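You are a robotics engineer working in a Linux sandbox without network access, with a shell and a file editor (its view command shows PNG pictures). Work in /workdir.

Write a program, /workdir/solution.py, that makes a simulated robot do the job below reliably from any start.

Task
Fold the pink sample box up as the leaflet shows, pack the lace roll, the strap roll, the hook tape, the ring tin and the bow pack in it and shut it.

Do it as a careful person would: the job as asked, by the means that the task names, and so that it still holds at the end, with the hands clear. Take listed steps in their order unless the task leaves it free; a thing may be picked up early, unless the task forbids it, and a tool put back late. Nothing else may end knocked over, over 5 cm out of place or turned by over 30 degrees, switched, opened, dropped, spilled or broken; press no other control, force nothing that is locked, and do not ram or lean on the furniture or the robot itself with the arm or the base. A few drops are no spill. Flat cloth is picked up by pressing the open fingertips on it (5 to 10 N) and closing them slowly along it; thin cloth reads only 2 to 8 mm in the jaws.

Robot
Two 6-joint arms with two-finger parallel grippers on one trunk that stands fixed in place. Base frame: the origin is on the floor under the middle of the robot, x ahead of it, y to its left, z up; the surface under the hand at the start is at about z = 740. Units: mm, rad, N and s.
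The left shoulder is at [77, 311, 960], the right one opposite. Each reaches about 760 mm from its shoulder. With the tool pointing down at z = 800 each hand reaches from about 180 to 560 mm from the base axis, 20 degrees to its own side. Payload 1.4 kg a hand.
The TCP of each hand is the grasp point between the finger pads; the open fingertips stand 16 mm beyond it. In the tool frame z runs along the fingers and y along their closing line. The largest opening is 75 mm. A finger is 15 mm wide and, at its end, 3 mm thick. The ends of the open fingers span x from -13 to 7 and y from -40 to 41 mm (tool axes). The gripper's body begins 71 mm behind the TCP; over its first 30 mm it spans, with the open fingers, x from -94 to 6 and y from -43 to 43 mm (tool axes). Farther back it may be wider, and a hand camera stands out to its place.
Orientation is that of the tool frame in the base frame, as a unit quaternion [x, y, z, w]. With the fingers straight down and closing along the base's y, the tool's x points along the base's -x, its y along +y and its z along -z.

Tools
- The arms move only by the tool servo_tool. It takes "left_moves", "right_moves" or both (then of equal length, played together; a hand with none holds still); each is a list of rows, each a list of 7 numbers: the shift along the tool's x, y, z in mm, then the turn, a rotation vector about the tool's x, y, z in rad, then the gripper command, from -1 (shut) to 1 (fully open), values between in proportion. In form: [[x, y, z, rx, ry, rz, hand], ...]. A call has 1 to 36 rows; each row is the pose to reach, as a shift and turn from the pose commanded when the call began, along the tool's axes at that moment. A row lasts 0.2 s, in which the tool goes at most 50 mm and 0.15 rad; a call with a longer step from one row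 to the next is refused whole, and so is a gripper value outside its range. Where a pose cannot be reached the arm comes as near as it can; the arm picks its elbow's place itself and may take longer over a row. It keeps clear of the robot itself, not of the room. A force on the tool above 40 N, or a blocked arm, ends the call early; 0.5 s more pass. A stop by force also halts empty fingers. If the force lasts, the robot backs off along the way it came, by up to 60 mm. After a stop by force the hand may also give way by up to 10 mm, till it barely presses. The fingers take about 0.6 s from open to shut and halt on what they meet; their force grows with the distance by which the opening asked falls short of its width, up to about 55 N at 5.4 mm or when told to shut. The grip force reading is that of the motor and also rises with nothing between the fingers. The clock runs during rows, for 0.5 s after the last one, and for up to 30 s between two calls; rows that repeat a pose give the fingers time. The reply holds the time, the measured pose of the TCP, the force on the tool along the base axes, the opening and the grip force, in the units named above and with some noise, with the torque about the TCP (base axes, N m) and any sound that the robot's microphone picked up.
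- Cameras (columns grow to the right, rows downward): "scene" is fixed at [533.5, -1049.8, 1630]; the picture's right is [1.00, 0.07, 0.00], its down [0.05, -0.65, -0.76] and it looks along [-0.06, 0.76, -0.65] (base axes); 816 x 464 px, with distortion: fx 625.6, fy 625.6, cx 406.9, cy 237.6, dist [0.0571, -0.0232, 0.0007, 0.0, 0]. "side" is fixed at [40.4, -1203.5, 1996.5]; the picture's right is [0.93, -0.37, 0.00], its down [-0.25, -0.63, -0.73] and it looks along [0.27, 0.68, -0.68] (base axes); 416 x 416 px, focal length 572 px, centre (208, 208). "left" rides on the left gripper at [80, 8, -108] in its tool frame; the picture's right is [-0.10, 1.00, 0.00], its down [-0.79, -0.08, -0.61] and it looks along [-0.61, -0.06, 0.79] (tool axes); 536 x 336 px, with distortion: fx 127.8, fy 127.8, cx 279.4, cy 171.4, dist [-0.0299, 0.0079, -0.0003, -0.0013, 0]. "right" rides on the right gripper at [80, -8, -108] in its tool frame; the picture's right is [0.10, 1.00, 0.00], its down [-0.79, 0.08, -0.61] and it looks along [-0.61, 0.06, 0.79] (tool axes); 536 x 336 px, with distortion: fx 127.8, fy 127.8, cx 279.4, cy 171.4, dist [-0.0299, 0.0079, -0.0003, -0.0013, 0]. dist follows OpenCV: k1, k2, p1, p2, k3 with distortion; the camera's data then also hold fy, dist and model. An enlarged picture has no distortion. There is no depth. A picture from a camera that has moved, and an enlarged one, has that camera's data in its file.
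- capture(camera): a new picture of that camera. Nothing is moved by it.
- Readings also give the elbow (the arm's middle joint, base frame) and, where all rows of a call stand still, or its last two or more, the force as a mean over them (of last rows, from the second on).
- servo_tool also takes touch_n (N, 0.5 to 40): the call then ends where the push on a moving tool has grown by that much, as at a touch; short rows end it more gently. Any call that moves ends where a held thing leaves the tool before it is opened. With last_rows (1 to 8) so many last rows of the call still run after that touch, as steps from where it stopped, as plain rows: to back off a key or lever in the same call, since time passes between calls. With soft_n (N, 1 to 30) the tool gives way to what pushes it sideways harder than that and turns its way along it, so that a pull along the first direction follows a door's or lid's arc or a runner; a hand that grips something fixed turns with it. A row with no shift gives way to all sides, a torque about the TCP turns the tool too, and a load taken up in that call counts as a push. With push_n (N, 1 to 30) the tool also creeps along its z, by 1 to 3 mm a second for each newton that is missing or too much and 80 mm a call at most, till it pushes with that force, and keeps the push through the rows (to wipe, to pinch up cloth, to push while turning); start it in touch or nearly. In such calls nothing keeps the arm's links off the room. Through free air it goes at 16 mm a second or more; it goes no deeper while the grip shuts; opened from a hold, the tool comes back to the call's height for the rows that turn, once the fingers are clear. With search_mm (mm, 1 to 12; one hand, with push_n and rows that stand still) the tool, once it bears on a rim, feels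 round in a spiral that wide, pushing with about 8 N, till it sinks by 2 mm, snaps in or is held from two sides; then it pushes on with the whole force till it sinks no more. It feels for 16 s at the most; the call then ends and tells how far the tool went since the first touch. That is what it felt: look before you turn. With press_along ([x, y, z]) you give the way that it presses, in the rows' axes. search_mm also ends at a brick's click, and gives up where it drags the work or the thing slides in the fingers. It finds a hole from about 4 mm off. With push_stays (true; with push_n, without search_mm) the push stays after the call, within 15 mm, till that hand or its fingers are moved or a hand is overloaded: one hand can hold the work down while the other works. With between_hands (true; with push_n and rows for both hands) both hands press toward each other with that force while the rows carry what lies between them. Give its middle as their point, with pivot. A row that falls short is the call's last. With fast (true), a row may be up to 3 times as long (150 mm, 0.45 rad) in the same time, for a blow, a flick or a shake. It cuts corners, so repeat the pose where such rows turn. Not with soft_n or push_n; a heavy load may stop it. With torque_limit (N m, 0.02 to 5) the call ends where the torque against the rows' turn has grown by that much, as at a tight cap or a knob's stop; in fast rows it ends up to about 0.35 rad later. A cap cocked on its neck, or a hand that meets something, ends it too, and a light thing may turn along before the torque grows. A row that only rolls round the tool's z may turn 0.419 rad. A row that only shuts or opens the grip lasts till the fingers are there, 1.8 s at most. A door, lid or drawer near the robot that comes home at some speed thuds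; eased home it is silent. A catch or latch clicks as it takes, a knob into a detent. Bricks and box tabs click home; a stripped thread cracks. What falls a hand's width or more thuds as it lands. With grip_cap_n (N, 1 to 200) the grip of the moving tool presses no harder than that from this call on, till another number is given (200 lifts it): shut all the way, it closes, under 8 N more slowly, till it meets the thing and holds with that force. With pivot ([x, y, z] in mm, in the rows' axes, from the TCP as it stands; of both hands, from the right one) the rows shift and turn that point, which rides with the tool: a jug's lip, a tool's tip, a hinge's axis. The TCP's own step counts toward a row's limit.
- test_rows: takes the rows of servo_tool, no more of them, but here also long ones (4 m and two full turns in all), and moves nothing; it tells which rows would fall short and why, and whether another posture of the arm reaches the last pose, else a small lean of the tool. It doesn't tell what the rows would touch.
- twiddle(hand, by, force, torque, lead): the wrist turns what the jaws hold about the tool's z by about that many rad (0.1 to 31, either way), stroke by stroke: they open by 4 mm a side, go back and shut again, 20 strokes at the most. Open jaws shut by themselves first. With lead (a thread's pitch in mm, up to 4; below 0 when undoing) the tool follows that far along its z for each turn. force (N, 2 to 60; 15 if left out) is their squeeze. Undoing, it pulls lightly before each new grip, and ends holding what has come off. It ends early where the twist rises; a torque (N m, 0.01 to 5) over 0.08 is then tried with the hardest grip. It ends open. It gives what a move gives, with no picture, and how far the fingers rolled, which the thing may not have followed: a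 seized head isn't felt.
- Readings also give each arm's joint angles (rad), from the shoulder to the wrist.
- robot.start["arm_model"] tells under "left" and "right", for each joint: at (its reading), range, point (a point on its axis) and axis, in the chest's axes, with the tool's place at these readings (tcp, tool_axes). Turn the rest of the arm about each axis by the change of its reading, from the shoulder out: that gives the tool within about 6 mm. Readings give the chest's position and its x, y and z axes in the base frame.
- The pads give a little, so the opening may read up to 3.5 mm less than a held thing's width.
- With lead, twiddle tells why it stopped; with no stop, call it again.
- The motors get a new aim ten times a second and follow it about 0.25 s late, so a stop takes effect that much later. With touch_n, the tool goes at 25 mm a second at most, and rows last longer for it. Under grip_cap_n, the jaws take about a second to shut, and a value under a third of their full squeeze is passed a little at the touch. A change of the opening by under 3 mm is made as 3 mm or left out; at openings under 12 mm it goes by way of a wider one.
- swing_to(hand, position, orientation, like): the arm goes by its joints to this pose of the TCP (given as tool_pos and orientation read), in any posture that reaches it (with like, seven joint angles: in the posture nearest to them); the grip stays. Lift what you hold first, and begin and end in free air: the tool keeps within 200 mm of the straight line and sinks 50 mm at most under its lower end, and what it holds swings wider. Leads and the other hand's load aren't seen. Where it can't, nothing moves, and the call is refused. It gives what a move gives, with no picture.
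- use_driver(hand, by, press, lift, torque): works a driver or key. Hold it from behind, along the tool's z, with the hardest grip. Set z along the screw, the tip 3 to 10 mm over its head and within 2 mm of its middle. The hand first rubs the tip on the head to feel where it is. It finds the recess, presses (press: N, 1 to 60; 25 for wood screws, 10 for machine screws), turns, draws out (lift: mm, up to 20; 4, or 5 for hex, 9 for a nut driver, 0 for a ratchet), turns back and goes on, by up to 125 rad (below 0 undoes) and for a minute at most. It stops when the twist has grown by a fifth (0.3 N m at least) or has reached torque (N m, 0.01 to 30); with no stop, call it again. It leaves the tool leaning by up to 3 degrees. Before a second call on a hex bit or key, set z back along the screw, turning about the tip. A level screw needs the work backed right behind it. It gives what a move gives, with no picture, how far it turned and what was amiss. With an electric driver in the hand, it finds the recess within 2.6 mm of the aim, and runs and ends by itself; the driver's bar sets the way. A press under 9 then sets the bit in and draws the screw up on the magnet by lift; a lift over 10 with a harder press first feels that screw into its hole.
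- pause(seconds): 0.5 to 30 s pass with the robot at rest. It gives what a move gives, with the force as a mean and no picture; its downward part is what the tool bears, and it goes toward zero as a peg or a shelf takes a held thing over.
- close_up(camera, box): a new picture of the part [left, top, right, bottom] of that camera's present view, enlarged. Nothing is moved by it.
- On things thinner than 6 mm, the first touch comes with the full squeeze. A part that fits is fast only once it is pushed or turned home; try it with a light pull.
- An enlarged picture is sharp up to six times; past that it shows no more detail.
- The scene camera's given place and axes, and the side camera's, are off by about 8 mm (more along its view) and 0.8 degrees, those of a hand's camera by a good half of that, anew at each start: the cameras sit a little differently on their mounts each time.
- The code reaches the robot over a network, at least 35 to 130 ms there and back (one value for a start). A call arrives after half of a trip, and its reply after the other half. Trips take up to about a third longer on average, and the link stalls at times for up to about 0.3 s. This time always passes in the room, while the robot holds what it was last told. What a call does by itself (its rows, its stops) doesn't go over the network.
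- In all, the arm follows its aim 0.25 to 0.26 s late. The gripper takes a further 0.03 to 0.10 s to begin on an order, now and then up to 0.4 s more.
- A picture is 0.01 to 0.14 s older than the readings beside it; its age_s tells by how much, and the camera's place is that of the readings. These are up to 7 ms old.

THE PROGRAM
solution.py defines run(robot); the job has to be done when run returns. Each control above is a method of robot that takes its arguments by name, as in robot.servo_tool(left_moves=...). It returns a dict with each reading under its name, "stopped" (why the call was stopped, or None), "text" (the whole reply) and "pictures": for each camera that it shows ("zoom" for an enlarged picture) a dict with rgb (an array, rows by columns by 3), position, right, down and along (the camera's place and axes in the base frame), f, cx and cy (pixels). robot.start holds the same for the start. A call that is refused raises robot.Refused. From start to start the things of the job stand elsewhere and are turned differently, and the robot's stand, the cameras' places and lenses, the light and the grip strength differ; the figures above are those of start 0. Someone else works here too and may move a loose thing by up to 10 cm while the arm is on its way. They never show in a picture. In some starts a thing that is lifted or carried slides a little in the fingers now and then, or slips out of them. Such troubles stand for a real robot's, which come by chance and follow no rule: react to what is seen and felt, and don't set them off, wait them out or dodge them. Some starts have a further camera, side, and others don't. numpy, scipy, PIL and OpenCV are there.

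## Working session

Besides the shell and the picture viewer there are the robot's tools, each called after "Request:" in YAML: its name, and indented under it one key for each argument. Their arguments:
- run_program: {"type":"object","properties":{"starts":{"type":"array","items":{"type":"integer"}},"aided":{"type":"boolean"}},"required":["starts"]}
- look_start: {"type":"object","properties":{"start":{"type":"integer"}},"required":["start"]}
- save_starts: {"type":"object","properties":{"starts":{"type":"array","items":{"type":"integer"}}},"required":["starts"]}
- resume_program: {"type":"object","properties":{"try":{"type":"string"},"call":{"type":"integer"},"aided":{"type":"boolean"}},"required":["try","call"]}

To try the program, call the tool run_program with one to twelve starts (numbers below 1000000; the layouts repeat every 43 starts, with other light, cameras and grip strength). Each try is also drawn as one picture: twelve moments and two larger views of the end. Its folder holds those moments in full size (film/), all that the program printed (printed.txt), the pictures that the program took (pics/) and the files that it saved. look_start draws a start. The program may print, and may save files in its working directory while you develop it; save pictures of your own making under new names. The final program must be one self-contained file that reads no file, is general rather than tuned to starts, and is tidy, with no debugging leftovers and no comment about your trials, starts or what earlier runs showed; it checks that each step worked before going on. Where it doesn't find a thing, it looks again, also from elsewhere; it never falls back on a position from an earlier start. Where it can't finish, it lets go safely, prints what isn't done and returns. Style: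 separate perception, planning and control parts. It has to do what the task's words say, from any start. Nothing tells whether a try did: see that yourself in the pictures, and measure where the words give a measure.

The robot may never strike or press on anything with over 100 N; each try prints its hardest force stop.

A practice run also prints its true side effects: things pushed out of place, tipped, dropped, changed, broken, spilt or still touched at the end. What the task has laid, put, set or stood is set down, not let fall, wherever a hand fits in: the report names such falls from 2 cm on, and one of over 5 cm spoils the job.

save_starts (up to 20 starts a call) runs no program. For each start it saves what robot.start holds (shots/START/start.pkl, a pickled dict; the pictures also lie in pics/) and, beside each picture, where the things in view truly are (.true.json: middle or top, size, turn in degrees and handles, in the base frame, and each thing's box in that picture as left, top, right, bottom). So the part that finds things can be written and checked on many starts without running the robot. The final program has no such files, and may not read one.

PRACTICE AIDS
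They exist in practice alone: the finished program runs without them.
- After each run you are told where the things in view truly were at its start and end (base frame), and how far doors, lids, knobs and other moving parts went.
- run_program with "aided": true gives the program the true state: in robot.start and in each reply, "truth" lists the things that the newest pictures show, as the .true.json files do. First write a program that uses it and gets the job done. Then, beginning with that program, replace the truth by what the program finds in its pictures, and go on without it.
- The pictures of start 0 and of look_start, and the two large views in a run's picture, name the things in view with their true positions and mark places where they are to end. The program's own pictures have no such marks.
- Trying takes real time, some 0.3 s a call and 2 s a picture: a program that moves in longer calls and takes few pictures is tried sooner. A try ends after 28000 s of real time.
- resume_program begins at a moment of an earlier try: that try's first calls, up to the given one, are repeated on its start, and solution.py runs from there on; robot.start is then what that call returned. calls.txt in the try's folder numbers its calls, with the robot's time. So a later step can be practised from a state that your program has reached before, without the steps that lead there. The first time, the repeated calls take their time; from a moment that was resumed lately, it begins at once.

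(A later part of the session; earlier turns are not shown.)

```bash
cd /workdir; ls -la n w src; wc -l n/*.py src/*.py; cat n/a_geom.py
```

```text
n:
total 104
drwxr-xr-x 2 agent agent  4096 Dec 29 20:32 .
drwxr-xr-x 9 agent agent  4096 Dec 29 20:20 ..
-rw-r--r-- 1 agent agent  2655 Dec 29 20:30 a_geom.py
-rw-r--r-- 1 agent agent 13403 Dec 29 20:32 b_model.py
-rw-r--r-- 1 agent agent 30401 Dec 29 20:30 c_see.py
-rw-r--r-- 1 agent agent  7230 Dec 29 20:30 d_control.py
-rw-r--r-- 1 agent agent 19083 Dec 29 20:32 e_moves.py
-rw-r--r-- 1 agent agent 14508 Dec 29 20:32 e_plan.py

src:
total 80
drwxr-xr-x 2 agent agent  4096 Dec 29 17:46 .
drwxr-xr-x 9 agent agent  4096 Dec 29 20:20 ..
-rw-r--r-- 1 agent agent  2114 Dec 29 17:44 a_geom.py
-rw-r--r-- 1 agent agent  9155 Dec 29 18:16 b_model.py
-rw-r--r-- 1 agent agent  7095 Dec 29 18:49 d_control.py
-rw-r--r-- 1 agent agent 19942 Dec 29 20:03 e_plan.py
-rw-r--r-- 1 agent agent 18961 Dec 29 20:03 f_job.py
-rw-r--r-- 1 agent agent  4310 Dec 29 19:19 t_truth.py

w:
total 43552
drwxr-xr-x 3 agent agent     4096 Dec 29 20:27 .
drwxr-xr-x 9 agent agent     4096 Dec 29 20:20 ..
-rw-r--r-- 1 agent agent  1395935 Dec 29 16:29 a.png
-rw-r--r-- 1 agent agent     9411 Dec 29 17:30 base.py
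-rw-r--r-- 1 agent agent  1870928 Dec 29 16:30 blank.png
-rwxr-xr-x 1 agent agent      493 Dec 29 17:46 build.sh
-rw-r--r-- 1 agent agent 35764867 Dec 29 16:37 cal0.pkl
-rw-r--r-- 1 agent agent      598 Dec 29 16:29 cam.py
-rw-r--r-- 1 agent agent     3044 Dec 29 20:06 cam0.py
-rw-r--r-- 1 agent agent     1430 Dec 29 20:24 col.py
-rw-r--r-- 1 agent agent     1004 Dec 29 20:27 draw.py
-rw-r--r-- 1 agent agent      566 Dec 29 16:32 e1.py
-rw-r--r-- 1 agent agent     1019 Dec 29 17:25 e10.py
-rw-r--r-- 1 agent agent      219 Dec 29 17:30 e11.py
-rw-r--r-- 1 agent agent      843 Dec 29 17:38 e12.py
-rw-r--r-- 1 agent agent     1197 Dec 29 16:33 e2.py
-rw-r--r-- 1 agent agent     1032 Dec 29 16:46 e3.py
-rw-r--r-- 1 agent agent     1000 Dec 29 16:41 e4.py
-rw-r--r-- 1 agent agent     1187 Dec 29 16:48 e5.py
-rw-r--r-- 1 agent agent     1055 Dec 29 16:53 e6.py
-rw-r--r-- 1 agent agent     1333 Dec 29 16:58 e7.py
-rw-r--r-- 1 agent agent     1273 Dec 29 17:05 e8.py
-rw-r--r-- 1 agent agent     1376 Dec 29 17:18 e9.py
-rw-r--r-- 1 agent agent     3701 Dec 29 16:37 fit0.py
-rw-r--r-- 1 agent agent  3688992 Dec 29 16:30 leaf.png
-rw-r--r-- 1 agent agent   839137 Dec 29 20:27 m.png
-rw-r--r-- 1 agent agent   839137 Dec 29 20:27 m2.png
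-rw-r--r-- 1 agent agent     1370 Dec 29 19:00 maps.py
-rw-r--r-- 1 agent agent     2959 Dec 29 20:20 maps2.py
-rw-r--r-- 1 agent agent     2241 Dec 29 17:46 mock.py
-rw-r--r-- 1 agent agent      790 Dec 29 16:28 mont.py
-rw-r--r-- 1 agent agent      843 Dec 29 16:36 o1.py
-rw-r--r-- 1 agent agent      926 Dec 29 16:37 o2.py
-rw-r--r-- 1 agent agent     2429 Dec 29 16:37 o3.py
-rw-r--r-- 1 agent agent      751 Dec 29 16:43 o4.py
-rw-r--r-- 1 agent agent      970 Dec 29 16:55 o5.py
-rw-r--r-- 1 agent agent     1478 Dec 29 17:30 o6.py
-rw-r--r-- 1 agent agent     1664 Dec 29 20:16 ov.py
-rw-r--r-- 1 agent agent     5589 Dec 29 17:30 prim.py
-rw-r--r-- 1 agent agent     1568 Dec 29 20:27 ref.npy
drwxr-xr-x 2 agent agent     4096 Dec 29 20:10 src_054
-rw-r--r-- 1 agent agent     1098 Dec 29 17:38 t1.py
-rw-r--r-- 1 agent agent      545 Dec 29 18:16 t2.py
-rw-r--r-- 1 agent agent     1534 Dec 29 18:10 t3.py
-rw-r--r-- 1 agent agent     2771 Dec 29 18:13 t4.py
-rw-r--r-- 1 agent agent     2489 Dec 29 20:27 tc.py
-rw-r--r-- 1 agent agent      736 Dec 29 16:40 v.py
-rw-r--r-- 1 agent agent     1213 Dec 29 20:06 x1.py
-rw-r--r-- 1 agent agent     1555 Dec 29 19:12 x2.py
-rw-r--r-- 1 agent agent      554 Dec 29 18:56 x3.py
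   116 n/a_geom.py
   263 n/b_model.py
   578 n/c_see.py
   157 n/d_control.py
   358 n/e_moves.py
   258 n/e_plan.py
    97 src/a_geom.py
   189 src/b_model.py
   157 src/d_control.py
   398 src/e_plan.py
   354 src/f_job.py
    81 src/t_truth.py
  3006 total
"""Folds a die-cut sample box, packs five things in it and shuts its lid.

Parts: geometry, models, perception, control, planning, and the job that uses them.
Lengths are in mm and forces in N; folds and hand tilts are in degrees, other angles in rad.
"""
import copy
import functools
import itertools

import cv2
import numpy as np
from scipy.optimize import least_squares
from scipy.spatial.transform import Rotation

# ---------------------------------------------------------------------------
# Geometry (poses are 4 x 4 matrices)
# ---------------------------------------------------------------------------

DEG = np.pi / 180
X, Y, Z = np.eye(3)


class Trouble(Exception):
    """A step did not come out as it should."""


def length(v):
    return np.linalg.norm(v, axis=-1)


def unit(v):
    v = np.asarray(v, float)
    return v / length(v)[..., None]


def cross(a, b):
    return np.array([a[1] * b[2] - a[2] * b[1], a[2] * b[0] - a[0] * b[2], a[0] * b[1] - a[1] * b[0]])


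def rot(vector):
    return cv2.Rodrigues(np.asarray(vector, float))[0]


def rotvec(matrix):
    return Rotation.from_matrix(matrix).as_rotvec()


def pose(rotation, position):
    T = np.eye(4)
    T[:3, :3], T[:3, 3] = rotation, position
    return T


def twist(x):
    """The pose for a rotation vector followed by a shift."""
    return pose(rot(x[:3]), x[3:6])


def inverse(T):
    return pose(T[:3, :3].T, -T[:3, :3].T @ T[:3, 3])


def apply(T, points):
    return np.asarray(points, float) @ T[:3, :3].T + T[:3, 3]


def carry(T, points):
    """Like apply, for a stack of poses with a point each."""
    return np.einsum("...ij,...j->...i", T[..., :3, :3], points) + T[..., :3, 3]


def about(axis, point, angle):
    R = rot(np.asarray(axis, float) * angle)
    return pose(R, point - R @ point)


def shifted(T, shift):
    return pose(T[:3, :3], T[:3, 3] + shift)


def between(A, B, t):
    R = A[:3, :3] @ rot(t * rotvec(A[:3, :3].T @ B[:3, :3]))
    return pose(R, A[:3, 3] + t * (B[:3, 3] - A[:3, 3]))


def frame(z, x=None, y=None):
    """Axes with this z, and x or y as near as can be to the one given."""
    z = unit(z)
    if x is None:
        x = cross(y, z)
    x = unit(np.asarray(x, float) - z * np.dot(x, z))
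    return np.stack([x, cross(z, x), z], 1)


def level(x, y, z, yaw):
    return pose(rot(Z * yaw), [x, y, z])


def heading(angle):
    return np.array([np.cos(angle), np.sin(angle), 0.0])


def yaw_of(T):
    return np.arctan2(T[1, 0], T[0, 0])


def wrapped(angle):
    return (angle + np.pi) % (2 * np.pi) - np.pi


def sind(degrees):
    return np.sin(degrees * DEG)


def cosd(degrees):
    return np.cos(degrees * DEG)
```

```bash
cd /workdir; cat n/b_model.py
```

```text
# ---------------------------------------------------------------------------
# Models: arm, hand, carton, the things to pack, and the room
# ---------------------------------------------------------------------------

JOINTS = [0, 1, 3, 4, 5, 6]                                  # the six that move, of the seven read
STIFFNESS = np.array([80, 80, 80, 10, 10, 10.0])             # N m per rad
BACKLASH = np.array([2, 5.5, 3, 3, 3.5, 2]) * 1e-3
LINK_FLEX = np.radians([0, 0.05, 0.15, 0.7, 1.1, 0])         # rad per N m that the readings miss
LINK_MASSES = np.triu(np.tile([1.5, 1.0, 0.45, 0.4, 0.7], (6, 1)), -1)      # what each joint bears, kg
TIP = np.array([0, 0, 16.0])


class Kinematics:
    """One arm's chain. The methods take single values or stacks of them."""

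    def __init__(self, start, side):
        model, chest = start["arm_model"][side], np.array(start["chest position"])
        self.at = np.array(model["at"])[JOINTS]
        self.range = np.array(model["range"])[JOINTS]
        self.points = np.array(model["point"])[JOINTS] + chest
        self.axes = unit(np.array(model["axis"])[JOINTS])
        self.spins = np.array([about(a, p, np.pi / 2) - about(a, p, -np.pi / 2) for a, p in zip(self.axes, self.points)]) / 2
        self.tool = pose(Rotation.from_matrix(np.array(model["tool_axes"]).T).as_matrix(), np.array(model["tcp"]) + chest)
        T, p, a = self.chain(np.array([0, 0, 0, 0, np.pi / 2, 0]))
        forearm = p[3] - p[2]
        self.origin, self.shoulder = p[0], p[1] - p[0]
        self.links = length(p[2] - p[1]), np.hypot(forearm[0], forearm[2]), p[4][2] - p[3][2]
        self.crank = np.arctan2(forearm[0], forearm[2])
        self.wrist = apply(inverse(T), [p[3][0], p[3][1], p[4][2]])
        self.upright = T[:3, :3]
        self.signs = np.sign([a[0][2], a[4][0], a[5][2]])

    def chain(self, q):
        """The tool's pose, and a point on and the direction of each joint's axis."""
        angle = (q - self.at)[..., None, None]
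        links = np.eye(4) + np.sin(angle) * self.spins + (1 - np.cos(angle)) * (self.spins @ self.spins)
        for j in range(1, 6):
            links[..., j, :, :] = links[..., j - 1, :, :] @ links[..., j, :, :]
        return links[..., 5, :, :] @ self.tool, carry(links, self.points), carry(links, self.axes) - links[..., :3, 3]

    def forward(self, q):
        return self.chain(q)[0]

    def solve(self, T):
        """Joint angles for a tool pose, and their margin to the ends of travel (below 0: no reach)."""
        upper, fore, last = self.links
        wx, wy, wz = np.moveaxis(carry(T, self.wrist) - self.origin, -1, 0)
        yaw = np.arctan2(wy, wx)
        rx, ry, rz = np.moveaxis(T[..., :3, :3] @ self.upright.T, (-2, -1), (0, 1))
        ahead, aside = np.cos(yaw) * rx + np.sin(yaw) * ry, np.cos(yaw) * ry - np.sin(yaw) * rx
        pitch = np.arctan2(ahead[2], rz[2]) % (2 * np.pi)
        out = np.hypot(wx, wy) - self.shoulder[0] - last * np.sin(pitch)
        up = wz - self.shoulder[2] - last * np.cos(pitch)
        c = (out ** 2 + up ** 2 - upper ** 2 - fore ** 2) / (2 * upper * fore)
        bend = np.arccos(np.clip(c, -1, 1))
        lift = np.arctan2(out, up) - np.arctan2(fore * np.sin(bend), upper + fore * np.cos(bend))
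        elbow = bend - self.crank
        q = np.stack([yaw * self.signs[0], lift, elbow, pitch - lift - elbow,
                      np.pi / 2 + np.arcsin(np.clip(-aside[2], -1, 1)) * self.signs[1],
                      np.arctan2(aside[0], aside[1]) * self.signs[2]], -1)
        return q, np.minimum(self.margin(q), 4 * (0.97 - c))

    def margin(self, q):
        return np.minimum(q - self.range[:, 0], self.range[:, 1] - q).min(-1)

    def gravity(self, q):
        """Joint torques from the arm's own weight."""
        T, p, a = self.chain(q)
        centres = np.concatenate([(p[..., 1:3, :] + p[..., 2:4, :]) / 2, p[..., 3:5, :],
                                  carry(T, np.array([-44, 0, -100.0]))[..., None, :]], -2)
        levers = LINK_MASSES @ centres - LINK_MASSES.sum(1)[:, None] * p
        return -9.81e-3 * (a[..., 0] * levers[..., 1] - a[..., 1] * levers[..., 0])

    def balls(self, q, hand):
        """A hand's balls (x, y, z, radius), then those of the wrist and the links, in the base frame."""
        T, p, _ = self.chain(q)
        wrist = carry(T, self.wrist)
        spine = np.concatenate([p[..., 1:4, :], wrist[..., None, :]], -2)
        centres = np.concatenate([carry(T[..., None, :, :], hand[..., :3]), LINK_BALLS[:, :4] @ spine], -2)
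        radii = np.r_[hand.reshape(-1, *hand.shape[-2:])[0, :, 3], LINK_BALLS[:, 4]]
        return np.concatenate([centres, np.broadcast_to(radii[:, None], centres.shape[:-1] + (1,))], -1)


def both_sides(balls):
    return [(x, side * y, z, r) for x, y, z, r in balls for side in (1, -1)]


# Shares of shoulder, elbow, forearm's end and wrist in each ball's centre; its radius.
LINK_BALLS = np.array([(0, 0, 0, 1, 36), (0, 0, 0.5, 0.5, 40)] + [(0, t, 1 - t, 0, 42) for t in (0, 0.2, 0.4, 0.6, 0.8, 1)]
                      + [(t, 1 - t, 0, 0, 48) for t in (0.25, 0.5)])
FINGER_BALLS = np.array(both_sides([(x, 2, z, 2) for z in (14, 2, -12, -28, -46, -66) for x in (4, -5 - 0.74 * (14 - z))]
                                   + [(-20, 2, -46, 2), (1, 7, -28, 6), (0, 11, -46, 9)]))
HAND_CORE = [(-44, 0, -135, 34), (-44, 0, -178, 36), (84, 0, -108, 25), (50, 0, -135, 14), (15, 0, -138, 14)]
BODY_BALLS = np.array(both_sides([(-74, 23, -91, 20), (-44, 23, -91, 20), (-14, 23, -91, 20),
                                  (-70, 44, -118, 20), (-18, 44, -118, 20)]) + HAND_CORE, float)
# The wider envelope by which the robot keeps its hands apart.
GUARD_BALLS = np.array(both_sides([(8, 52, -5, 22), (-20, 45, -50, 16), (-88, 74, -132, 22), (-55, 78, -130, 20),
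                                   (-22, 84, -130, 20), (-95, 28, -82, 16), (-20, 30, -92, 18)]) + HAND_CORE, float)


def hand_balls(width):
    """The fingers, this far open, and the gripper's body as balls in the tool frame."""
    spread = np.r_[np.sign(FINGER_BALLS[:, 1]), np.zeros(len(BODY_BALLS))][:, None] * [0, 0.5, 0, 0]
    return np.vstack([FINGER_BALLS, BODY_BALLS]) + np.asarray(width, float)[..., None, None] * spread


CARD = 2.8
WALL = 47.0         # the height of a standing wall's top over the table


class Panel:
    """A convex piece of the blank, in the flat: its crease lies `at` from the base's middle, along `out`."""

    def __init__(self, parent, out, at, corners):
        self.parent, self.out = parent, np.array(out, float)
        self.crease = self.out * at + Z * CARD / 2
        self.axis = cross(self.out, Z)
        corners = np.array(corners, float)
        if cv2.contourArea(corners.astype(np.float32), True) < 0:
            corners = corners[::-1]
        self.corners = corners
        sides = np.roll(corners, -1, 0) - corners
        self.normals = unit(np.c_[sides[:, 1], -sides[:, 0]])
        self.offsets = np.sum(self.normals * corners, 1)
        reach = corners @ self.out[:2] - at
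        self.depth = reach.max()
        self.edge = np.r_[corners[reach > self.depth - 1].mean(0), CARD / 2]      # the middle of its outer edge


def make_panels():
    """The blank. Its x points to the right side wall and its y from the front strip to the lid."""
    def band(half, near, far, far_half=None):
        far_half = far_half or half
        return [(-half, near), (half, near), (far_half, far), (-far_half, far)]

    def mirrored(sign, corners):
        return [(sign * x, y) for x, y in corners]

    panels = {"base": Panel(None, Y, 0, band(101.5, -81.6, 81.6)),
              "front wall": Panel("base", -Y, 81.6, band(103.3, -81.6, -126.8)),
              "wall top": Panel("front wall", -Y, 126.8, band(98.8, -126.8, -133.3)),
              "inner wall": Panel("wall top", -Y, 133.3, band(98.8, -133.3, -176.5, 95.9)),
              "back wall": Panel("base", Y, 81.6, band(102.5, 81.6, 126.7)),
              "lid": Panel("back wall", Y, 126.7, band(98, 126.7, 279.6)),
              "lid flap": Panel("lid", Y, 279.6, band(92.4, 279.6, 316.3, 80.6))}
    for name, s in (("right", 1), ("left", -1)):
        panels[name + " side"] = Panel("base", s * X, 101.5, mirrored(
            s, [(101.5, -78.5), (146.5, -78.5), (146.5, 78.5), (101.5, 78.5)]))
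        panels[name + " front ear"] = Panel(name + " side", -Y, 78.3, mirrored(
            s, [(104.3, -78.5), (104.3, -137.1), (134.5, -137.1), (144.6, -116.9), (144.6, -78.5)]))
        panels[name + " back ear"] = Panel(name + " side", Y, 78.3, mirrored(
            s, [(104.3, 78.5), (144.6, 78.5), (144.6, 110.4), (134.6, 130.5), (104.3, 130.5)]))
        panels[name + " lid wing"] = Panel("lid", s * X, 97, mirrored(
            s, [(98, 132), (111, 138.1), (119.9, 148), (127.2, 159.6), (134.1, 173.4), (134.2, 258.5), (98, 272.8)]))
    return panels


PANELS = make_panels()
NAMES = list(PANELS)
# The panels' outlines as half planes (n, d), the same number for each.
OUTLINES = np.array([np.resize(np.c_[p.normals, p.offsets], (7, 3)) for p in PANELS.values()])


def outside(points):
    """How far points (..., panel, point, 2) lie outside their panels' outlines."""
    return np.max(OUTLINES[..., :2] @ np.swapaxes(points, -1, -2) - OUTLINES[..., 2:], -2)


@functools.lru_cache(512)
def folded_frames(angles):
    frames = []
    for panel, angle in zip(PANELS.values(), angles):
        parent = np.eye(4) if panel.parent is None else frames[NAMES.index(panel.parent)]
        frames.append(parent @ about(panel.axis, panel.crease, angle * DEG))
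    return np.array(frames)


class Carton:
    """Where the box lies and how far each crease is folded."""

    def __init__(self, place, folds=None):
        self.place = place
        self.folds = {name: 0.0 for name in PANELS}
        self.folds.update(folds or {})

    def folded(self, folds):
        return Carton(self.place, {**self.folds, **folds})

    def placed(self, place):
        return Carton(place, self.folds)

    def frames(self):
        """For each panel, the pose that takes its flat coordinates to the base frame."""
        return self.place @ folded_frames(tuple(self.folds.values()))

    def frame(self, name):
        return self.frames[NAMES.index(name)]

    def corners(self, name):
        corners = PANELS[name].corners
        return apply(self.frame(name), np.c_[corners, np.full(len(corners), CARD / 2)])


def card_gaps(frames, balls):
    """Distances (..., panel, ball) from balls to the panels."""
    local = (balls[..., None, :, :3] - frames[..., None, :3, 3]) @ frames[..., :3, :3]
    return np.hypot(np.maximum(outside(local[..., :2]), 0), local[..., 2] - CARD / 2) - balls[..., None, :, 3] - CARD / 2


class Thing:
    """Something to pack: a drum or a block that stands on the table."""

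    def __init__(self, name, size, is_round):
        self.name, self.size, self.is_round = name, np.array(size, float), is_round
        self.height = self.size[2]
        self.radius = self.size[0] / 2 if is_round else length(self.size[:2]) / 2
        self.place = None           # the middle of its underside

    def corners(self, place=None):
        """Points whose convex hull it is."""
        turns = np.arange(0, 360, 15)
        outline = np.c_[cosd(turns), sind(turns)] if self.is_round else np.array([(1, 1), (-1, 1), (-1, -1), (1, -1)])
        points = [(*point, z) for z in (0, self.height) for point in outline * self.size[:2] / 2]
        return apply(self.place if place is None else place, points)

    def gaps(self, balls, place=None):
        local = np.abs(apply(inverse(self.place if place is None else place), balls[..., :3]) - Z * self.height / 2)
        if self.is_round:
            beside = np.maximum(length(local[..., :2]) - self.radius, 0)
        else:
            beside = length(np.maximum(local[..., :2] - self.size[:2] / 2, 0))
        return np.hypot(beside, np.maximum(local[..., 2] - self.height / 2, 0)) - balls[..., 3]


class Room:
    """The table, the leaflet that leans on its stand at the back, and the things to pack."""

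    LEAFLET_LEAN = 0.2

    def __init__(self):
        self.height = 740.0
        # Until they have been seen, the bounds of the free space are taken to be tight.
        self.near_edge, self.ends = 0.0, (-560.0, 560.0)
        self.leaflet_foot, self.leaflet_span = 560.0, (-400.0, 400.0)
        self.things = [Thing("lace roll", (54, 54, 24), True), Thing("strap roll", (52, 52, 18), True),
                       Thing("hook tape", (48, 48, 28), True), Thing("bow pack", (60, 40, 22), False),
                       Thing("ring tin", (47, 47, 20), True)]

    def leaflet_gaps(self, balls):
        before = self.leaflet_foot + self.LEAFLET_LEAN * (balls[..., 2] - self.height) - balls[..., 0]
        beside = np.maximum(self.leaflet_span[0] - balls[..., 1], balls[..., 1] - self.leaflet_span[1])
        return np.maximum(before, beside) - balls[..., 3]

    def shelf_gaps(self, balls):
        """Past the table's ends there may be furniture."""
        return np.minimum(balls[..., 1] - self.ends[0] + 120, self.ends[1] + 20 - balls[..., 1]) - balls[..., 3]

    def thing_gaps(self, balls, spare=()):
        gaps = [thing.gaps(balls) for thing in self.things if thing.place is not None and thing not in spare]
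        return np.min(gaps + [np.full(balls.shape[:-1], np.inf)], 0)
```

```bash
cd /workdir; cat n/d_control.py
```

```text
# ---------------------------------------------------------------------------
# Control: soft arms brought to true poses, with set forces
# ---------------------------------------------------------------------------

class Aim:
    """A true tool pose; the force that the point `tip` is to exert there; the opening to ask for."""

    def __init__(self, tool, width=None, force=None, tip=TIP):
        self.tool, self.width, self.tip = tool, width, np.asarray(tip, float)
        self.force = np.zeros(3) if force is None else force


def aim_tip(axes, point, width=None, force=None, tip=TIP):
    return Aim(pose(axes, point - axes @ tip), width, force, tip)


def shifted_aim(aim, shift):
    return Aim(shifted(aim.tool, shift), aim.width, None, aim.tip)


class Arm:
    def __init__(self, side, start):
        self.side, self.sign = side, 1 if side == "left" else -1
        self.kin = Kinematics(start, side)
        self.mount, self.offsets, self.flex = np.eye(4), np.zeros(6), LINK_FLEX.copy()
        self.eye, self.cast = np.eye(4), np.zeros(2)        # its camera's misplacement and colour cast
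        self.bias = np.zeros(6)
        self.read(start)
        self.resync()
        self.opening = min(75.0, self.width)

    def read(self, reply):
        key = self.side + "_"
        if key + "tool_pos" in reply:
            self.reading = pose(Rotation.from_quat(reply[key + "orientation"]).as_matrix(), reply[key + "tool_pos"])
            self.q = self.kin.solve(self.reading)[0]
            self.force = np.array(reply.get(key + "mean force", reply[key + "ft_force"]))
            self.width, self.squeeze = reply[key + "width"], reply[key + "finger_force"]

    def resync(self):
        """After a stop the robot's commanded pose is the measured one."""
        self.commanded, self.wanted, self.passed = self.reading.copy(), self.q.copy(), self.q.copy()
        self.load, self.play = np.zeros(6), np.zeros(6)
        self.aim = Aim(self.true())

    def pose_at(self, q, load=0):
        """Where the tool truly is at these joint readings."""
        return self.mount @ self.kin.forward(q + self.offsets + self.flex * (self.kin.gravity(q) - load))

    def true(self):
        return self.pose_at(self.q, self.load)

    def joints(self, tool):
        """The joint readings at which the tool truly has this pose, and their margin."""
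        q, margin = self.kin.solve(inverse(self.mount) @ tool)
        q = q - self.offsets
        q = q - self.flex * self.kin.gravity(q)
        return q, np.minimum(margin, self.kin.margin(q))

    def pushing(self, q, tip, force):
        """The joints to command so that the tip exerts a force at these joints, and the torques of that force."""
        T, points, axes = self.kin.chain(q)
        torques = np.sum(np.cross(axes, carry(T, tip)[..., None, :] - points) * force[..., None, :], -1) / 1000
        return q + torques * (1 / STIFFNESS + self.flex), torques

    def row(self, q, opening):
        """The row for these joints, led through the backlash, and the pose that it commands."""
        self.play = np.clip(self.play + 2 * (q - self.passed), -BACKLASH, BACKLASH)
        self.passed = q
        T = self.kin.forward(q + self.play)
        step = inverse(self.commanded) @ T
        return [*map(float, step[:3, 3]), *map(float, rotvec(step[:3, :3])), float(np.clip(opening / 37.5 - 1, -1, 1))], T


class Rig:
    """Both arms of the robot."""

    def __init__(self, robot):
        self.robot = robot
        self.arms = Arm("left", robot.start), Arm("right", robot.start)
        self.clicks = 0

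    def other(self, arm):
        return self.arms[arm is self.arms[0]]

    def call(self, name, **arguments):
        reply = getattr(self.robot, name)(**arguments)
        for arm in self.arms:
            arm.read(reply)
        self.clicks += sum(line.count("click") for line in reply["text"].splitlines() if line.startswith("heard"))
        self.note(name, reply)
        return reply

    def note(self, name, reply):
        pass

    def move(self, paths, step=30, turn=0.12, hold=0, swing=False, **options):
        """Lead arms through aims, straight or (swing) by their joints. False if it ended early."""
        step, turn = min(step, 38), min(turn, 0.125)
        tracks = {arm: [(arm.wanted, arm.opening)] for arm in paths}
        for aims in zip(*paths.values()):
            legs = {}
            for arm, aim in zip(paths, aims):
                start, opening = tracks[arm][-1]
                end = start
                if aim.tool is not None:
                    arm.goal = arm.joints(aim.tool)[0]
                    end, arm.load = arm.pushing(arm.goal, aim.tip, aim.force)
                    end, arm.aim = end + arm.bias, aim
                legs[arm] = start, end, opening if aim.width is None else aim.width
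            count = max(self.rows_needed(arm, *legs[arm][:2], step, turn, swing) for arm in paths)
            for arm, (start, end, opening) in legs.items():
                tracks[arm] += [(q, opening) for q in self.leg(arm, start, end, count, swing)]
        tracks = {arm: track[1:] + track[-1:] * hold for arm, track in tracks.items()}
        for first in range(0, len(next(iter(tracks.values()))), 36):
            rows = {arm: [arm.row(*point) for point in track[first:first + 36]] for arm, track in tracks.items()}
            reply = self.call("servo_tool", **{arm.side + "_moves": [r[0] for r in rows[arm]] for arm in paths}, **options)
            for arm in paths:
                arm.commanded = rows[arm][-1][1]
                arm.wanted, arm.opening = tracks[arm][first + len(rows[arm]) - 1]
            if reply["stopped"] or "out of reach" in reply["text"]:
                for arm in paths:
                    arm.resync()
                return False
        return True

    @staticmethod
    def leg(arm, start, end, count, swing):
        shares = np.arange(1, count) / count
        if swing:
            return [start + t * (end - start) for t in shares] + [end]
        A, B = arm.kin.forward(start), arm.kin.forward(end)
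        return [arm.kin.solve(between(A, B, t))[0] for t in shares] + [end]

    def rows_needed(self, arm, start, end, step, turn, swing):
        probes = 6 if swing else 1
        poses = [arm.kin.forward(q) for q in [start] + self.leg(arm, start, end, probes, swing)]
        strides = [inverse(A) @ B for A, B in zip(poses, poses[1:])]
        need = max(max(length(D[:3, 3]) / step, length(rotvec(D[:3, :3])) / turn) for D in strides)
        return max(1, int(np.ceil(need * probes)))

    def settle(self, arm, tolerance=0.8):
        """In free air: trim the command until the tool rests on its aim."""
        for _ in range(3):
            miss = inverse(arm.aim.tool) @ arm.true()
            if length(miss[:3, 3]) + 50 * length(rotvec(miss[:3, :3])) < tolerance:
                return
            arm.bias = np.clip(arm.bias + 0.7 * (arm.goal - arm.q), -0.04, 0.04)
            self.move({arm: [Aim(arm.aim.tool, tip=arm.aim.tip)]}, hold=2)

    def grip(self, arm, width, hold=0, **options):
        return self.move({arm: [Aim(None, width)]}, hold=hold, **options)

    def wait(self, seconds):
        self.call("pause", seconds=seconds)
```

```bash
cd /workdir; cat n/c_see.py | head -300
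```

```text
# ---------------------------------------------------------------------------
# Perception: pictures from the hands' cameras
# ---------------------------------------------------------------------------

# Colours as (log red/green, log blue/green), with the table as grey.
COLOURS = {"table": (0, 0), "card": (0.35, 0.05), "lace roll": (1.25, 0.05), "hook tape": (0.17, -0.27),
           "ring tin": (0.24, -1.0), "bow pack": (0.45, 0.85)}


def gripper_parts(width):
    """The gripper as its camera sees it: convex parts, by their corners in the tool frame."""
    finger = [(8, -1, 17), (8, 4, 17), (-8, -1, 17), (-8, 4, 17), (8, -1, -70), (8, 25, -62), (-90, -1, -70),
              (-90, 12, -70), (-50, 16, -45)]
    body = [(x, y, z) for x in (8, -94) for y in (-46, 46) for z in (-68, -100)]
    wrist = [(x, y, z) for x in (-5, -85) for y in (-40, 40) for z in (-100, -125)]
    return [[(x, side * (width / 2 + y), z) for x, y, z in finger] for side in (1, -1)] + [body, wrist]


class Camera:
    """A hand's camera, for one of its pictures and at the arm's readings of that time."""

    def __init__(self, picture, arm):
        self.arm, self.q, self.shape = arm, arm.q, picture["rgb"].shape[:2]
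        self.f, self.centre = picture["f"], np.array([picture["cx"], picture["cy"]])
        axes = Rotation.from_matrix(np.stack([picture[key] for key in ("right", "down", "along")], 1)).as_matrix()
        self.seat = inverse(arm.reading) @ pose(axes, picture["position"])
        self.put(arm.pose_at(arm.q))

    def put(self, tool):
        self.tool, self.camera = tool, tool @ self.seat @ self.arm.eye
        return self

    def project(self, points):
        """Pixels and depths."""
        local = apply(inverse(self.camera), points)
        return self.f * local[..., :2] / np.maximum(local[..., 2:], 1) + self.centre, local[..., 2]

    def rays(self, pixels):
        flat = (pixels - self.centre) / self.f
        return np.concatenate([flat, np.ones_like(flat[..., :1])], -1) @ self.camera[:3, :3].T

    def in_clear_field(self, points):
        """Which points show in the part of the picture that the gripper leaves free."""
        pixels, depths = self.project(points)
        aside, down = np.moveaxis((pixels - self.centre) / self.f, -1, 0)
        return (depths > 40) & (np.abs(aside) < 1.7) & (down > -1.25) & (down < np.where(np.abs(aside) > 0.75, 0.5, -0.05))

    def box_around(self, points):
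        """The part of the picture that holds these points, to be enlarged."""
        size = np.array(self.shape[::-1])
        pixels = np.clip(self.project(points)[0], 0, size * [1, 0.75])
        middle, half = (pixels.max(0) + pixels.min(0)) / 2, (pixels.max(0) - pixels.min(0)) / 2 + 25
        half = size * np.clip(np.max(half / size), 0.22, 0.42)
        middle = np.clip(middle, half, size - half)
        return [int(v) for v in (*(middle - half), *(middle + half))]


class View(Camera):
    """An undistorted picture, with the parts that the robot itself covers masked out."""

    def __init__(self, picture, arm):
        super().__init__(picture, arm)
        self.rgb = cv2.GaussianBlur(picture["rgb"].astype(np.float32), (0, 0), 0.7)
        self.free = np.ones(self.shape, np.uint8)
        for part in gripper_parts(arm.width):
            self.cover(apply(self.tool, part), 0.045 * self.f)
        self.renew()

    def renew(self):
        """Take the arm's present calibration and its camera's colour cast into account."""
        self.put(self.arm.pose_at(self.q))
        logs = np.log(self.rgb + 6)
        self.chroma = logs[..., ::2] - logs[..., 1:2] - self.arm.cast.astype(np.float32)
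        self.brightness = logs.mean(2)
        red, blue = np.moveaxis(self.chroma, 2, 0)
        foreign = np.maximum(np.abs(blue - 0.04) - 0.17, red - 0.75)
        self.pink = np.clip((red - 0.04) / 0.26, 0, 1) * np.clip(1 - foreign / 0.1, 0, 1)
        return self

    def balance(self):
        """Learn the camera's colour cast from the greyish parts of the picture."""
        greyish = (length(self.chroma) < 0.2) & (self.free > 0) & (self.brightness > np.median(self.brightness))
        self.arm.cast = self.arm.cast + np.median(self.chroma[greyish], 0)
        return self.renew()

    def without(self, things):
        """The same view with these things masked out."""
        view = copy.copy(self)
        view.free = self.free.copy()
        for thing in things:
            if thing.place is not None:
                view.cover(thing.corners(), 4)
        return view

    def cover(self, corners, margin):
        """Leave a convex body out of account."""
        pixels, depths = self.project(corners)
        if depths.min() > 5:
            hull = cv2.convexHull(np.int32(np.clip(pixels, -5000, 5000)))
            cv2.fillConvexPoly(self.free, hull, 0)
            cv2.polylines(self.free, [hull], True, 0, int(2 * margin) + 1)

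    def cover_balls(self, balls):
        around = unit([v for v in itertools.product((-1, 0, 1), repeat=3) if any(v)])
        for ball in balls:
            self.cover(ball[:3] + ball[3] * around, 2)

    def sample(self, image, pixels):
        """The image's values at these pixels (an array of rows); NaN where nothing can be seen."""
        u, v = np.moveaxis(pixels.astype(np.float32), -1, 0)
        values = cv2.remap(image, u, v, cv2.INTER_LINEAR, borderMode=cv2.BORDER_REPLICATE)
        values[cv2.remap(self.free, u, v, cv2.INTER_NEAREST) == 0] = np.nan
        return values

    def from_above(self, image, points):
        pixels, depths = self.project(points)
        return self.sample(image, np.where(depths[..., None] > 20, pixels, -9))


def plane_grid(xs, ys, height):
    return np.stack(np.broadcast_arrays(xs[:, None], ys[None, :], float(height)), -1)


def match(scores, template):
    """How well (-1 to 1) a square template fits a map of scores, centred at each of its cells."""
    padded = np.pad(scores, len(template) // 2)
    return cv2.matchTemplate(padded, template.astype(np.float32), cv2.TM_CCORR) / np.abs(template).sum()


def with_rim(shape, width):
    """A template of a shape (1) with a rim (-1) around it."""
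    grown = cv2.dilate(shape.astype(np.uint8), cv2.getStructuringElement(cv2.MORPH_ELLIPSE, (2 * width + 1,) * 2))
    return 2.0 * shape - grown


# ---------------------------------------------------------------------------
# Perception: the carton, by the edges of its panels
# ---------------------------------------------------------------------------

def cut_edges():
    """Points along the cut edges as (panel, x, y, direction x, direction y); which sides of each panel are cut."""
    samples, cut = [], np.zeros(OUTLINES.shape[:2], bool)
    for index, panel in enumerate(PANELS.values()):
        flags = []
        for start, end, normal in zip(panel.corners, np.roll(panel.corners, -1, 0), panel.normals):
            count = max(1, int(length(end - start) / 5))
            points = start + np.outer((np.arange(count) + 0.5) / count, end - start)
            bare = outside(points + 0.3 * normal).min(0) > 0
            flags.append(bare.mean() > 0.5)
            on_tab = (points[:, 1] < -176) & (np.abs(np.abs(points[:, 0]) - 56) < 21)
            samples += [(index, *point, *unit(end - start)) for point in points[bare & ~on_tab & flags[-1]]]
        cut[index] = np.resize(flags, cut.shape[1])
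    return np.array(samples), cut


EDGES, CUT_SIDES = cut_edges()
# Each panel as a solid: planes (n, d), and whether each is pink. A cut shows the bare card.
SOLIDS = np.array([np.vstack([np.insert(sides, 2, 0, 1), [0, 0, 1, CARD], [0, 0, -1, 0]]) for sides in OUTLINES])
PINK_SIDES = np.c_[~CUT_SIDES, np.ones((len(PANELS), 2), bool)]


def hangs_on(name, crease):
    return name is not None and (name == crease or hangs_on(PANELS[name].parent, crease))


TURNED_BY = np.array([[hangs_on(name, crease) and crease != "base" for crease in NAMES] for name in NAMES])


def edge_points(carton):
    return carry(carton.frames[EDGES[:, 0].astype(int)], np.c_[EDGES[:, 1:3], np.full(len(EDGES), CARD / 2)])


def cast_rays(carton, origin, rays):
    """For each ray the panel that it meets first (-1: none), and whether it shows pink there."""
    normals = SOLIDS[..., :3] @ np.swapaxes(carton.frames[:, :3, :3], 1, 2)
    inside = SOLIDS[..., 3] + np.sum(normals * (carton.frames[:, None, :3, 3] - origin), -1)
    rates = normals.astype(np.float32) @ rays.reshape(-1, 3).T.astype(np.float32) + np.float32(1e-12)
    reach = inside[..., None].astype(np.float32) / rates
    entries = np.where(rates < 0, reach, -np.inf)
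    near = entries.max(1)
    near[(near > np.where(rates > 0, reach, np.inf).min(1)) | (near < 0)] = np.inf
    first, each = near.argmin(0), np.arange(near.shape[1])
    hit = np.isfinite(near[first, each])
    pink = hit & PINK_SIDES[first, entries[first, :, each].argmax(1)]
    return np.where(hit, first, -1).reshape(rays.shape[:-1]), pink.reshape(rays.shape[:-1])


class EdgeMatches:
    """Where, across each edge that should be in view, the picture looks as the model says it should."""

    HALF = 7            # pixels to either side of an edge that are compared

    def __init__(self, view, carton, pivot, reach):
        panels = EDGES[:, 0].astype(int)
        points = edge_points(carton)
        along = np.einsum("nij,nj->ni", carton.frames[panels, :3, :2], EDGES[:, 3:])
        pixels, depths = view.project(points)
        tangents = view.project(points + along)[0] - pixels
        keep = (depths > 40) & (length(tangents) * depths > 0.2 * view.f) & np.isfinite(view.sample(view.pink, pixels[None])[0])
        panels, points, pixels, depths = panels[keep], points[keep], pixels[keep], depths[keep]
        normals = unit(tangents[keep] @ [[0, 1], [-1, 0]])
        self.count = 0
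        if len(panels) < 8:
            return

        def across(steps):
            return pixels[:, None] + normals[:, None] * steps[:, None]

        fine = np.arange(-self.HALF - 2, self.HALF + 2.1, 0.5)
        hits, pink = cast_rays(carton, view.camera[:3, 3], view.rays(across(fine)))
        blur = np.exp(-0.5 * ((fine[:, None] - np.arange(-self.HALF, self.HALF + 1)) / 1.15) ** 2)
        expected = pink @ (blur / blur.sum(0))
        contrast = np.minimum(np.sum(expected ** 2, 1), np.sum((1 - expected) ** 2, 1))
        keep = (contrast > 0.5) & np.any(hits[:, np.abs(fine) < 2.6] == panels[:, None], 1)
        seen = view.sample(view.pink, across(np.arange(-reach - self.HALF - 1, reach + self.HALF + 2)))[keep]
        windows = np.lib.stride_tricks.sliding_window_view(seen, 2 * self.HALF + 1, 1)
        misfit = np.sum((windows - expected[keep, None]) ** 2, 2) / contrast[keep, None]
        before, here, after = misfit[:, :-2], misfit[:, 1:-1], misfit[:, 2:]
        dips = (here <= before) & (here < after)
        self.quality = np.where(dips, np.clip(1 - here, 0, 1), 0)
        self.offsets = np.arange(-reach, reach + 1) + np.where(dips, 0.5 * (before - after) / (before + after - 2 * here + 1e-9), 0)
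        self.judged = np.isfinite(before + after)[:, reach]
        self.panels, self.pixels, self.count = panels[keep], pixels[keep], int(self.judged.sum())

        # How each edge point moves across its edge with the box's turn about the pivot, its shift and each fold.
        points, normals = points[keep], normals[keep]
        slope = np.c_[normals * view.f, -np.sum(normals * (self.pixels - view.centre), 1)] / depths[keep, None] @ view.camera[:3, :3].T
        axes = np.einsum("pij,pj->pi", carton.frames[:, :3, :3], [panel.axis for panel in PANELS.values()])
        creases = carry(carton.frames, np.array([panel.crease for panel in PANELS.values()]))
        folding = np.sum(np.cross(axes, points[:, None] - creases) * slope[:, None], 2) * DEG * TURNED_BY[self.panels]
        self.slopes = np.c_[np.cross(points - pivot, slope), slope, folding]

    def assign(self, change, spread):
        """After a change of the model: how sure each edge's match is, and its offset."""
        weights = self.quality ** 2 * np.exp(-0.5 * ((self.offsets - (self.slopes @ change)[:, None]) / spread) ** 2)
        total = weights.sum(1) + 1e-12
        return total / (total + 0.15), np.sum(weights * self.offsets, 1) / total


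class Fit:
    """The carton fitted to a view. `doubt` holds the prior's spreads: turn about `pivot`, shift, folds."""

    def __init__(self, view, prior, doubt, pivot, start=None, wide_search=True):
        self.view, self.prior, self.doubt, self.pivot = view, prior, doubt, pivot
        self.x = np.zeros(len(doubt))
        if start is not None:
            move = start.place @ inverse(prior.place)
            self.x = np.r_[rotvec(move[:3, :3]), apply(move, pivot) - pivot, [start.folds[n] - prior.folds[n] for n in NAMES]]
        self.covariance, self.support = np.diag(doubt ** 2), np.zeros(len(NAMES))
        self.share, self.stray, self.score = 0.0, 1.0, -np.inf
        self.refine(((16, 12, 9), (8, 6, 4), (4, 3, 2)) if wide_search else ((6, 4, 3), (3, 2, 2)))

    @property
    def carton(self):
        turn = rot(self.x[:3])
        move = pose(turn, self.pivot - turn @ self.pivot + self.x[3:6])
        return Carton(move @ self.prior.place, {name: self.prior.folds[name] + d for name, d in zip(NAMES, self.x[6:])})

    def refine(self, rounds=((4, 3, 2), (2, 1.5, 1.2))):
        for spreads in rounds:
            matches = EdgeMatches(self.view, self.carton, self.pivot + self.x[3:6], int(2 * spreads[0]) + 2)
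            if matches.count < 8:
                return self
            change = np.zeros(len(self.x))
            for spread in np.repeat(spreads, 2):
                sure, offsets = matches.assign(change, spread)
                weighted = matches.slopes.T * sure / (1.5 + 0.5 * spread) ** 2
                self.covariance = np.linalg.inv(weighted @ matches.slopes + np.diag(self.doubt ** -2))
                change = self.covariance @ (weighted @ offsets - self.x / self.doubt ** 2)
            self.x = self.x + change
        sure = matches.assign(change, 1.5)[0] * matches.judged
        self.share = sure.sum() / matches.count / 0.85
        self.support = np.bincount(matches.panels, sure, len(NAMES))
        self.score = sure.sum() - 0.3 * matches.count - 0.1 * self.stray_pixels() - 0.5 * np.sum((self.x / self.doubt) ** 2)
        return self

    def stray_pixels(self):
        """How many cells of a coarse grid are pink in the model but not in the picture, or the other way round."""
        view, (rows, columns) = self.view, self.view.free.shape
        pixels = np.stack(np.meshgrid(np.arange(2, columns, 6), np.arange(2, rows, 6)), -1)
        pink = cast_rays(self.carton, view.camera[:3, 3], view.rays(pixels))[1]
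        self.stray = np.nansum(np.abs(view.sample(view.pink, pixels) - pink) > 0.7) / max(150, pink.sum())
        return self.stray * max(150, pink.sum())

    @property
    def good(self):
        return self.share > 0.5 and self.support.sum() > 18 and self.stray < 0.2

    @property
    def clean(self):
        return self.good and self.share > 0.78 and self.stray < 0.08


def likely_places(view, carton, height, turns):
    """Places at which the carton's outline, as it shows from this view, covers the pink in the picture."""
    cell, middle = 6, apply(carton.place, [0, 60, 0])
    around = np.arange(-55, 56) * cell
    rays = plane_grid(middle[0] + around, middle[1] + around, height) - view.camera[:3, 3]
```

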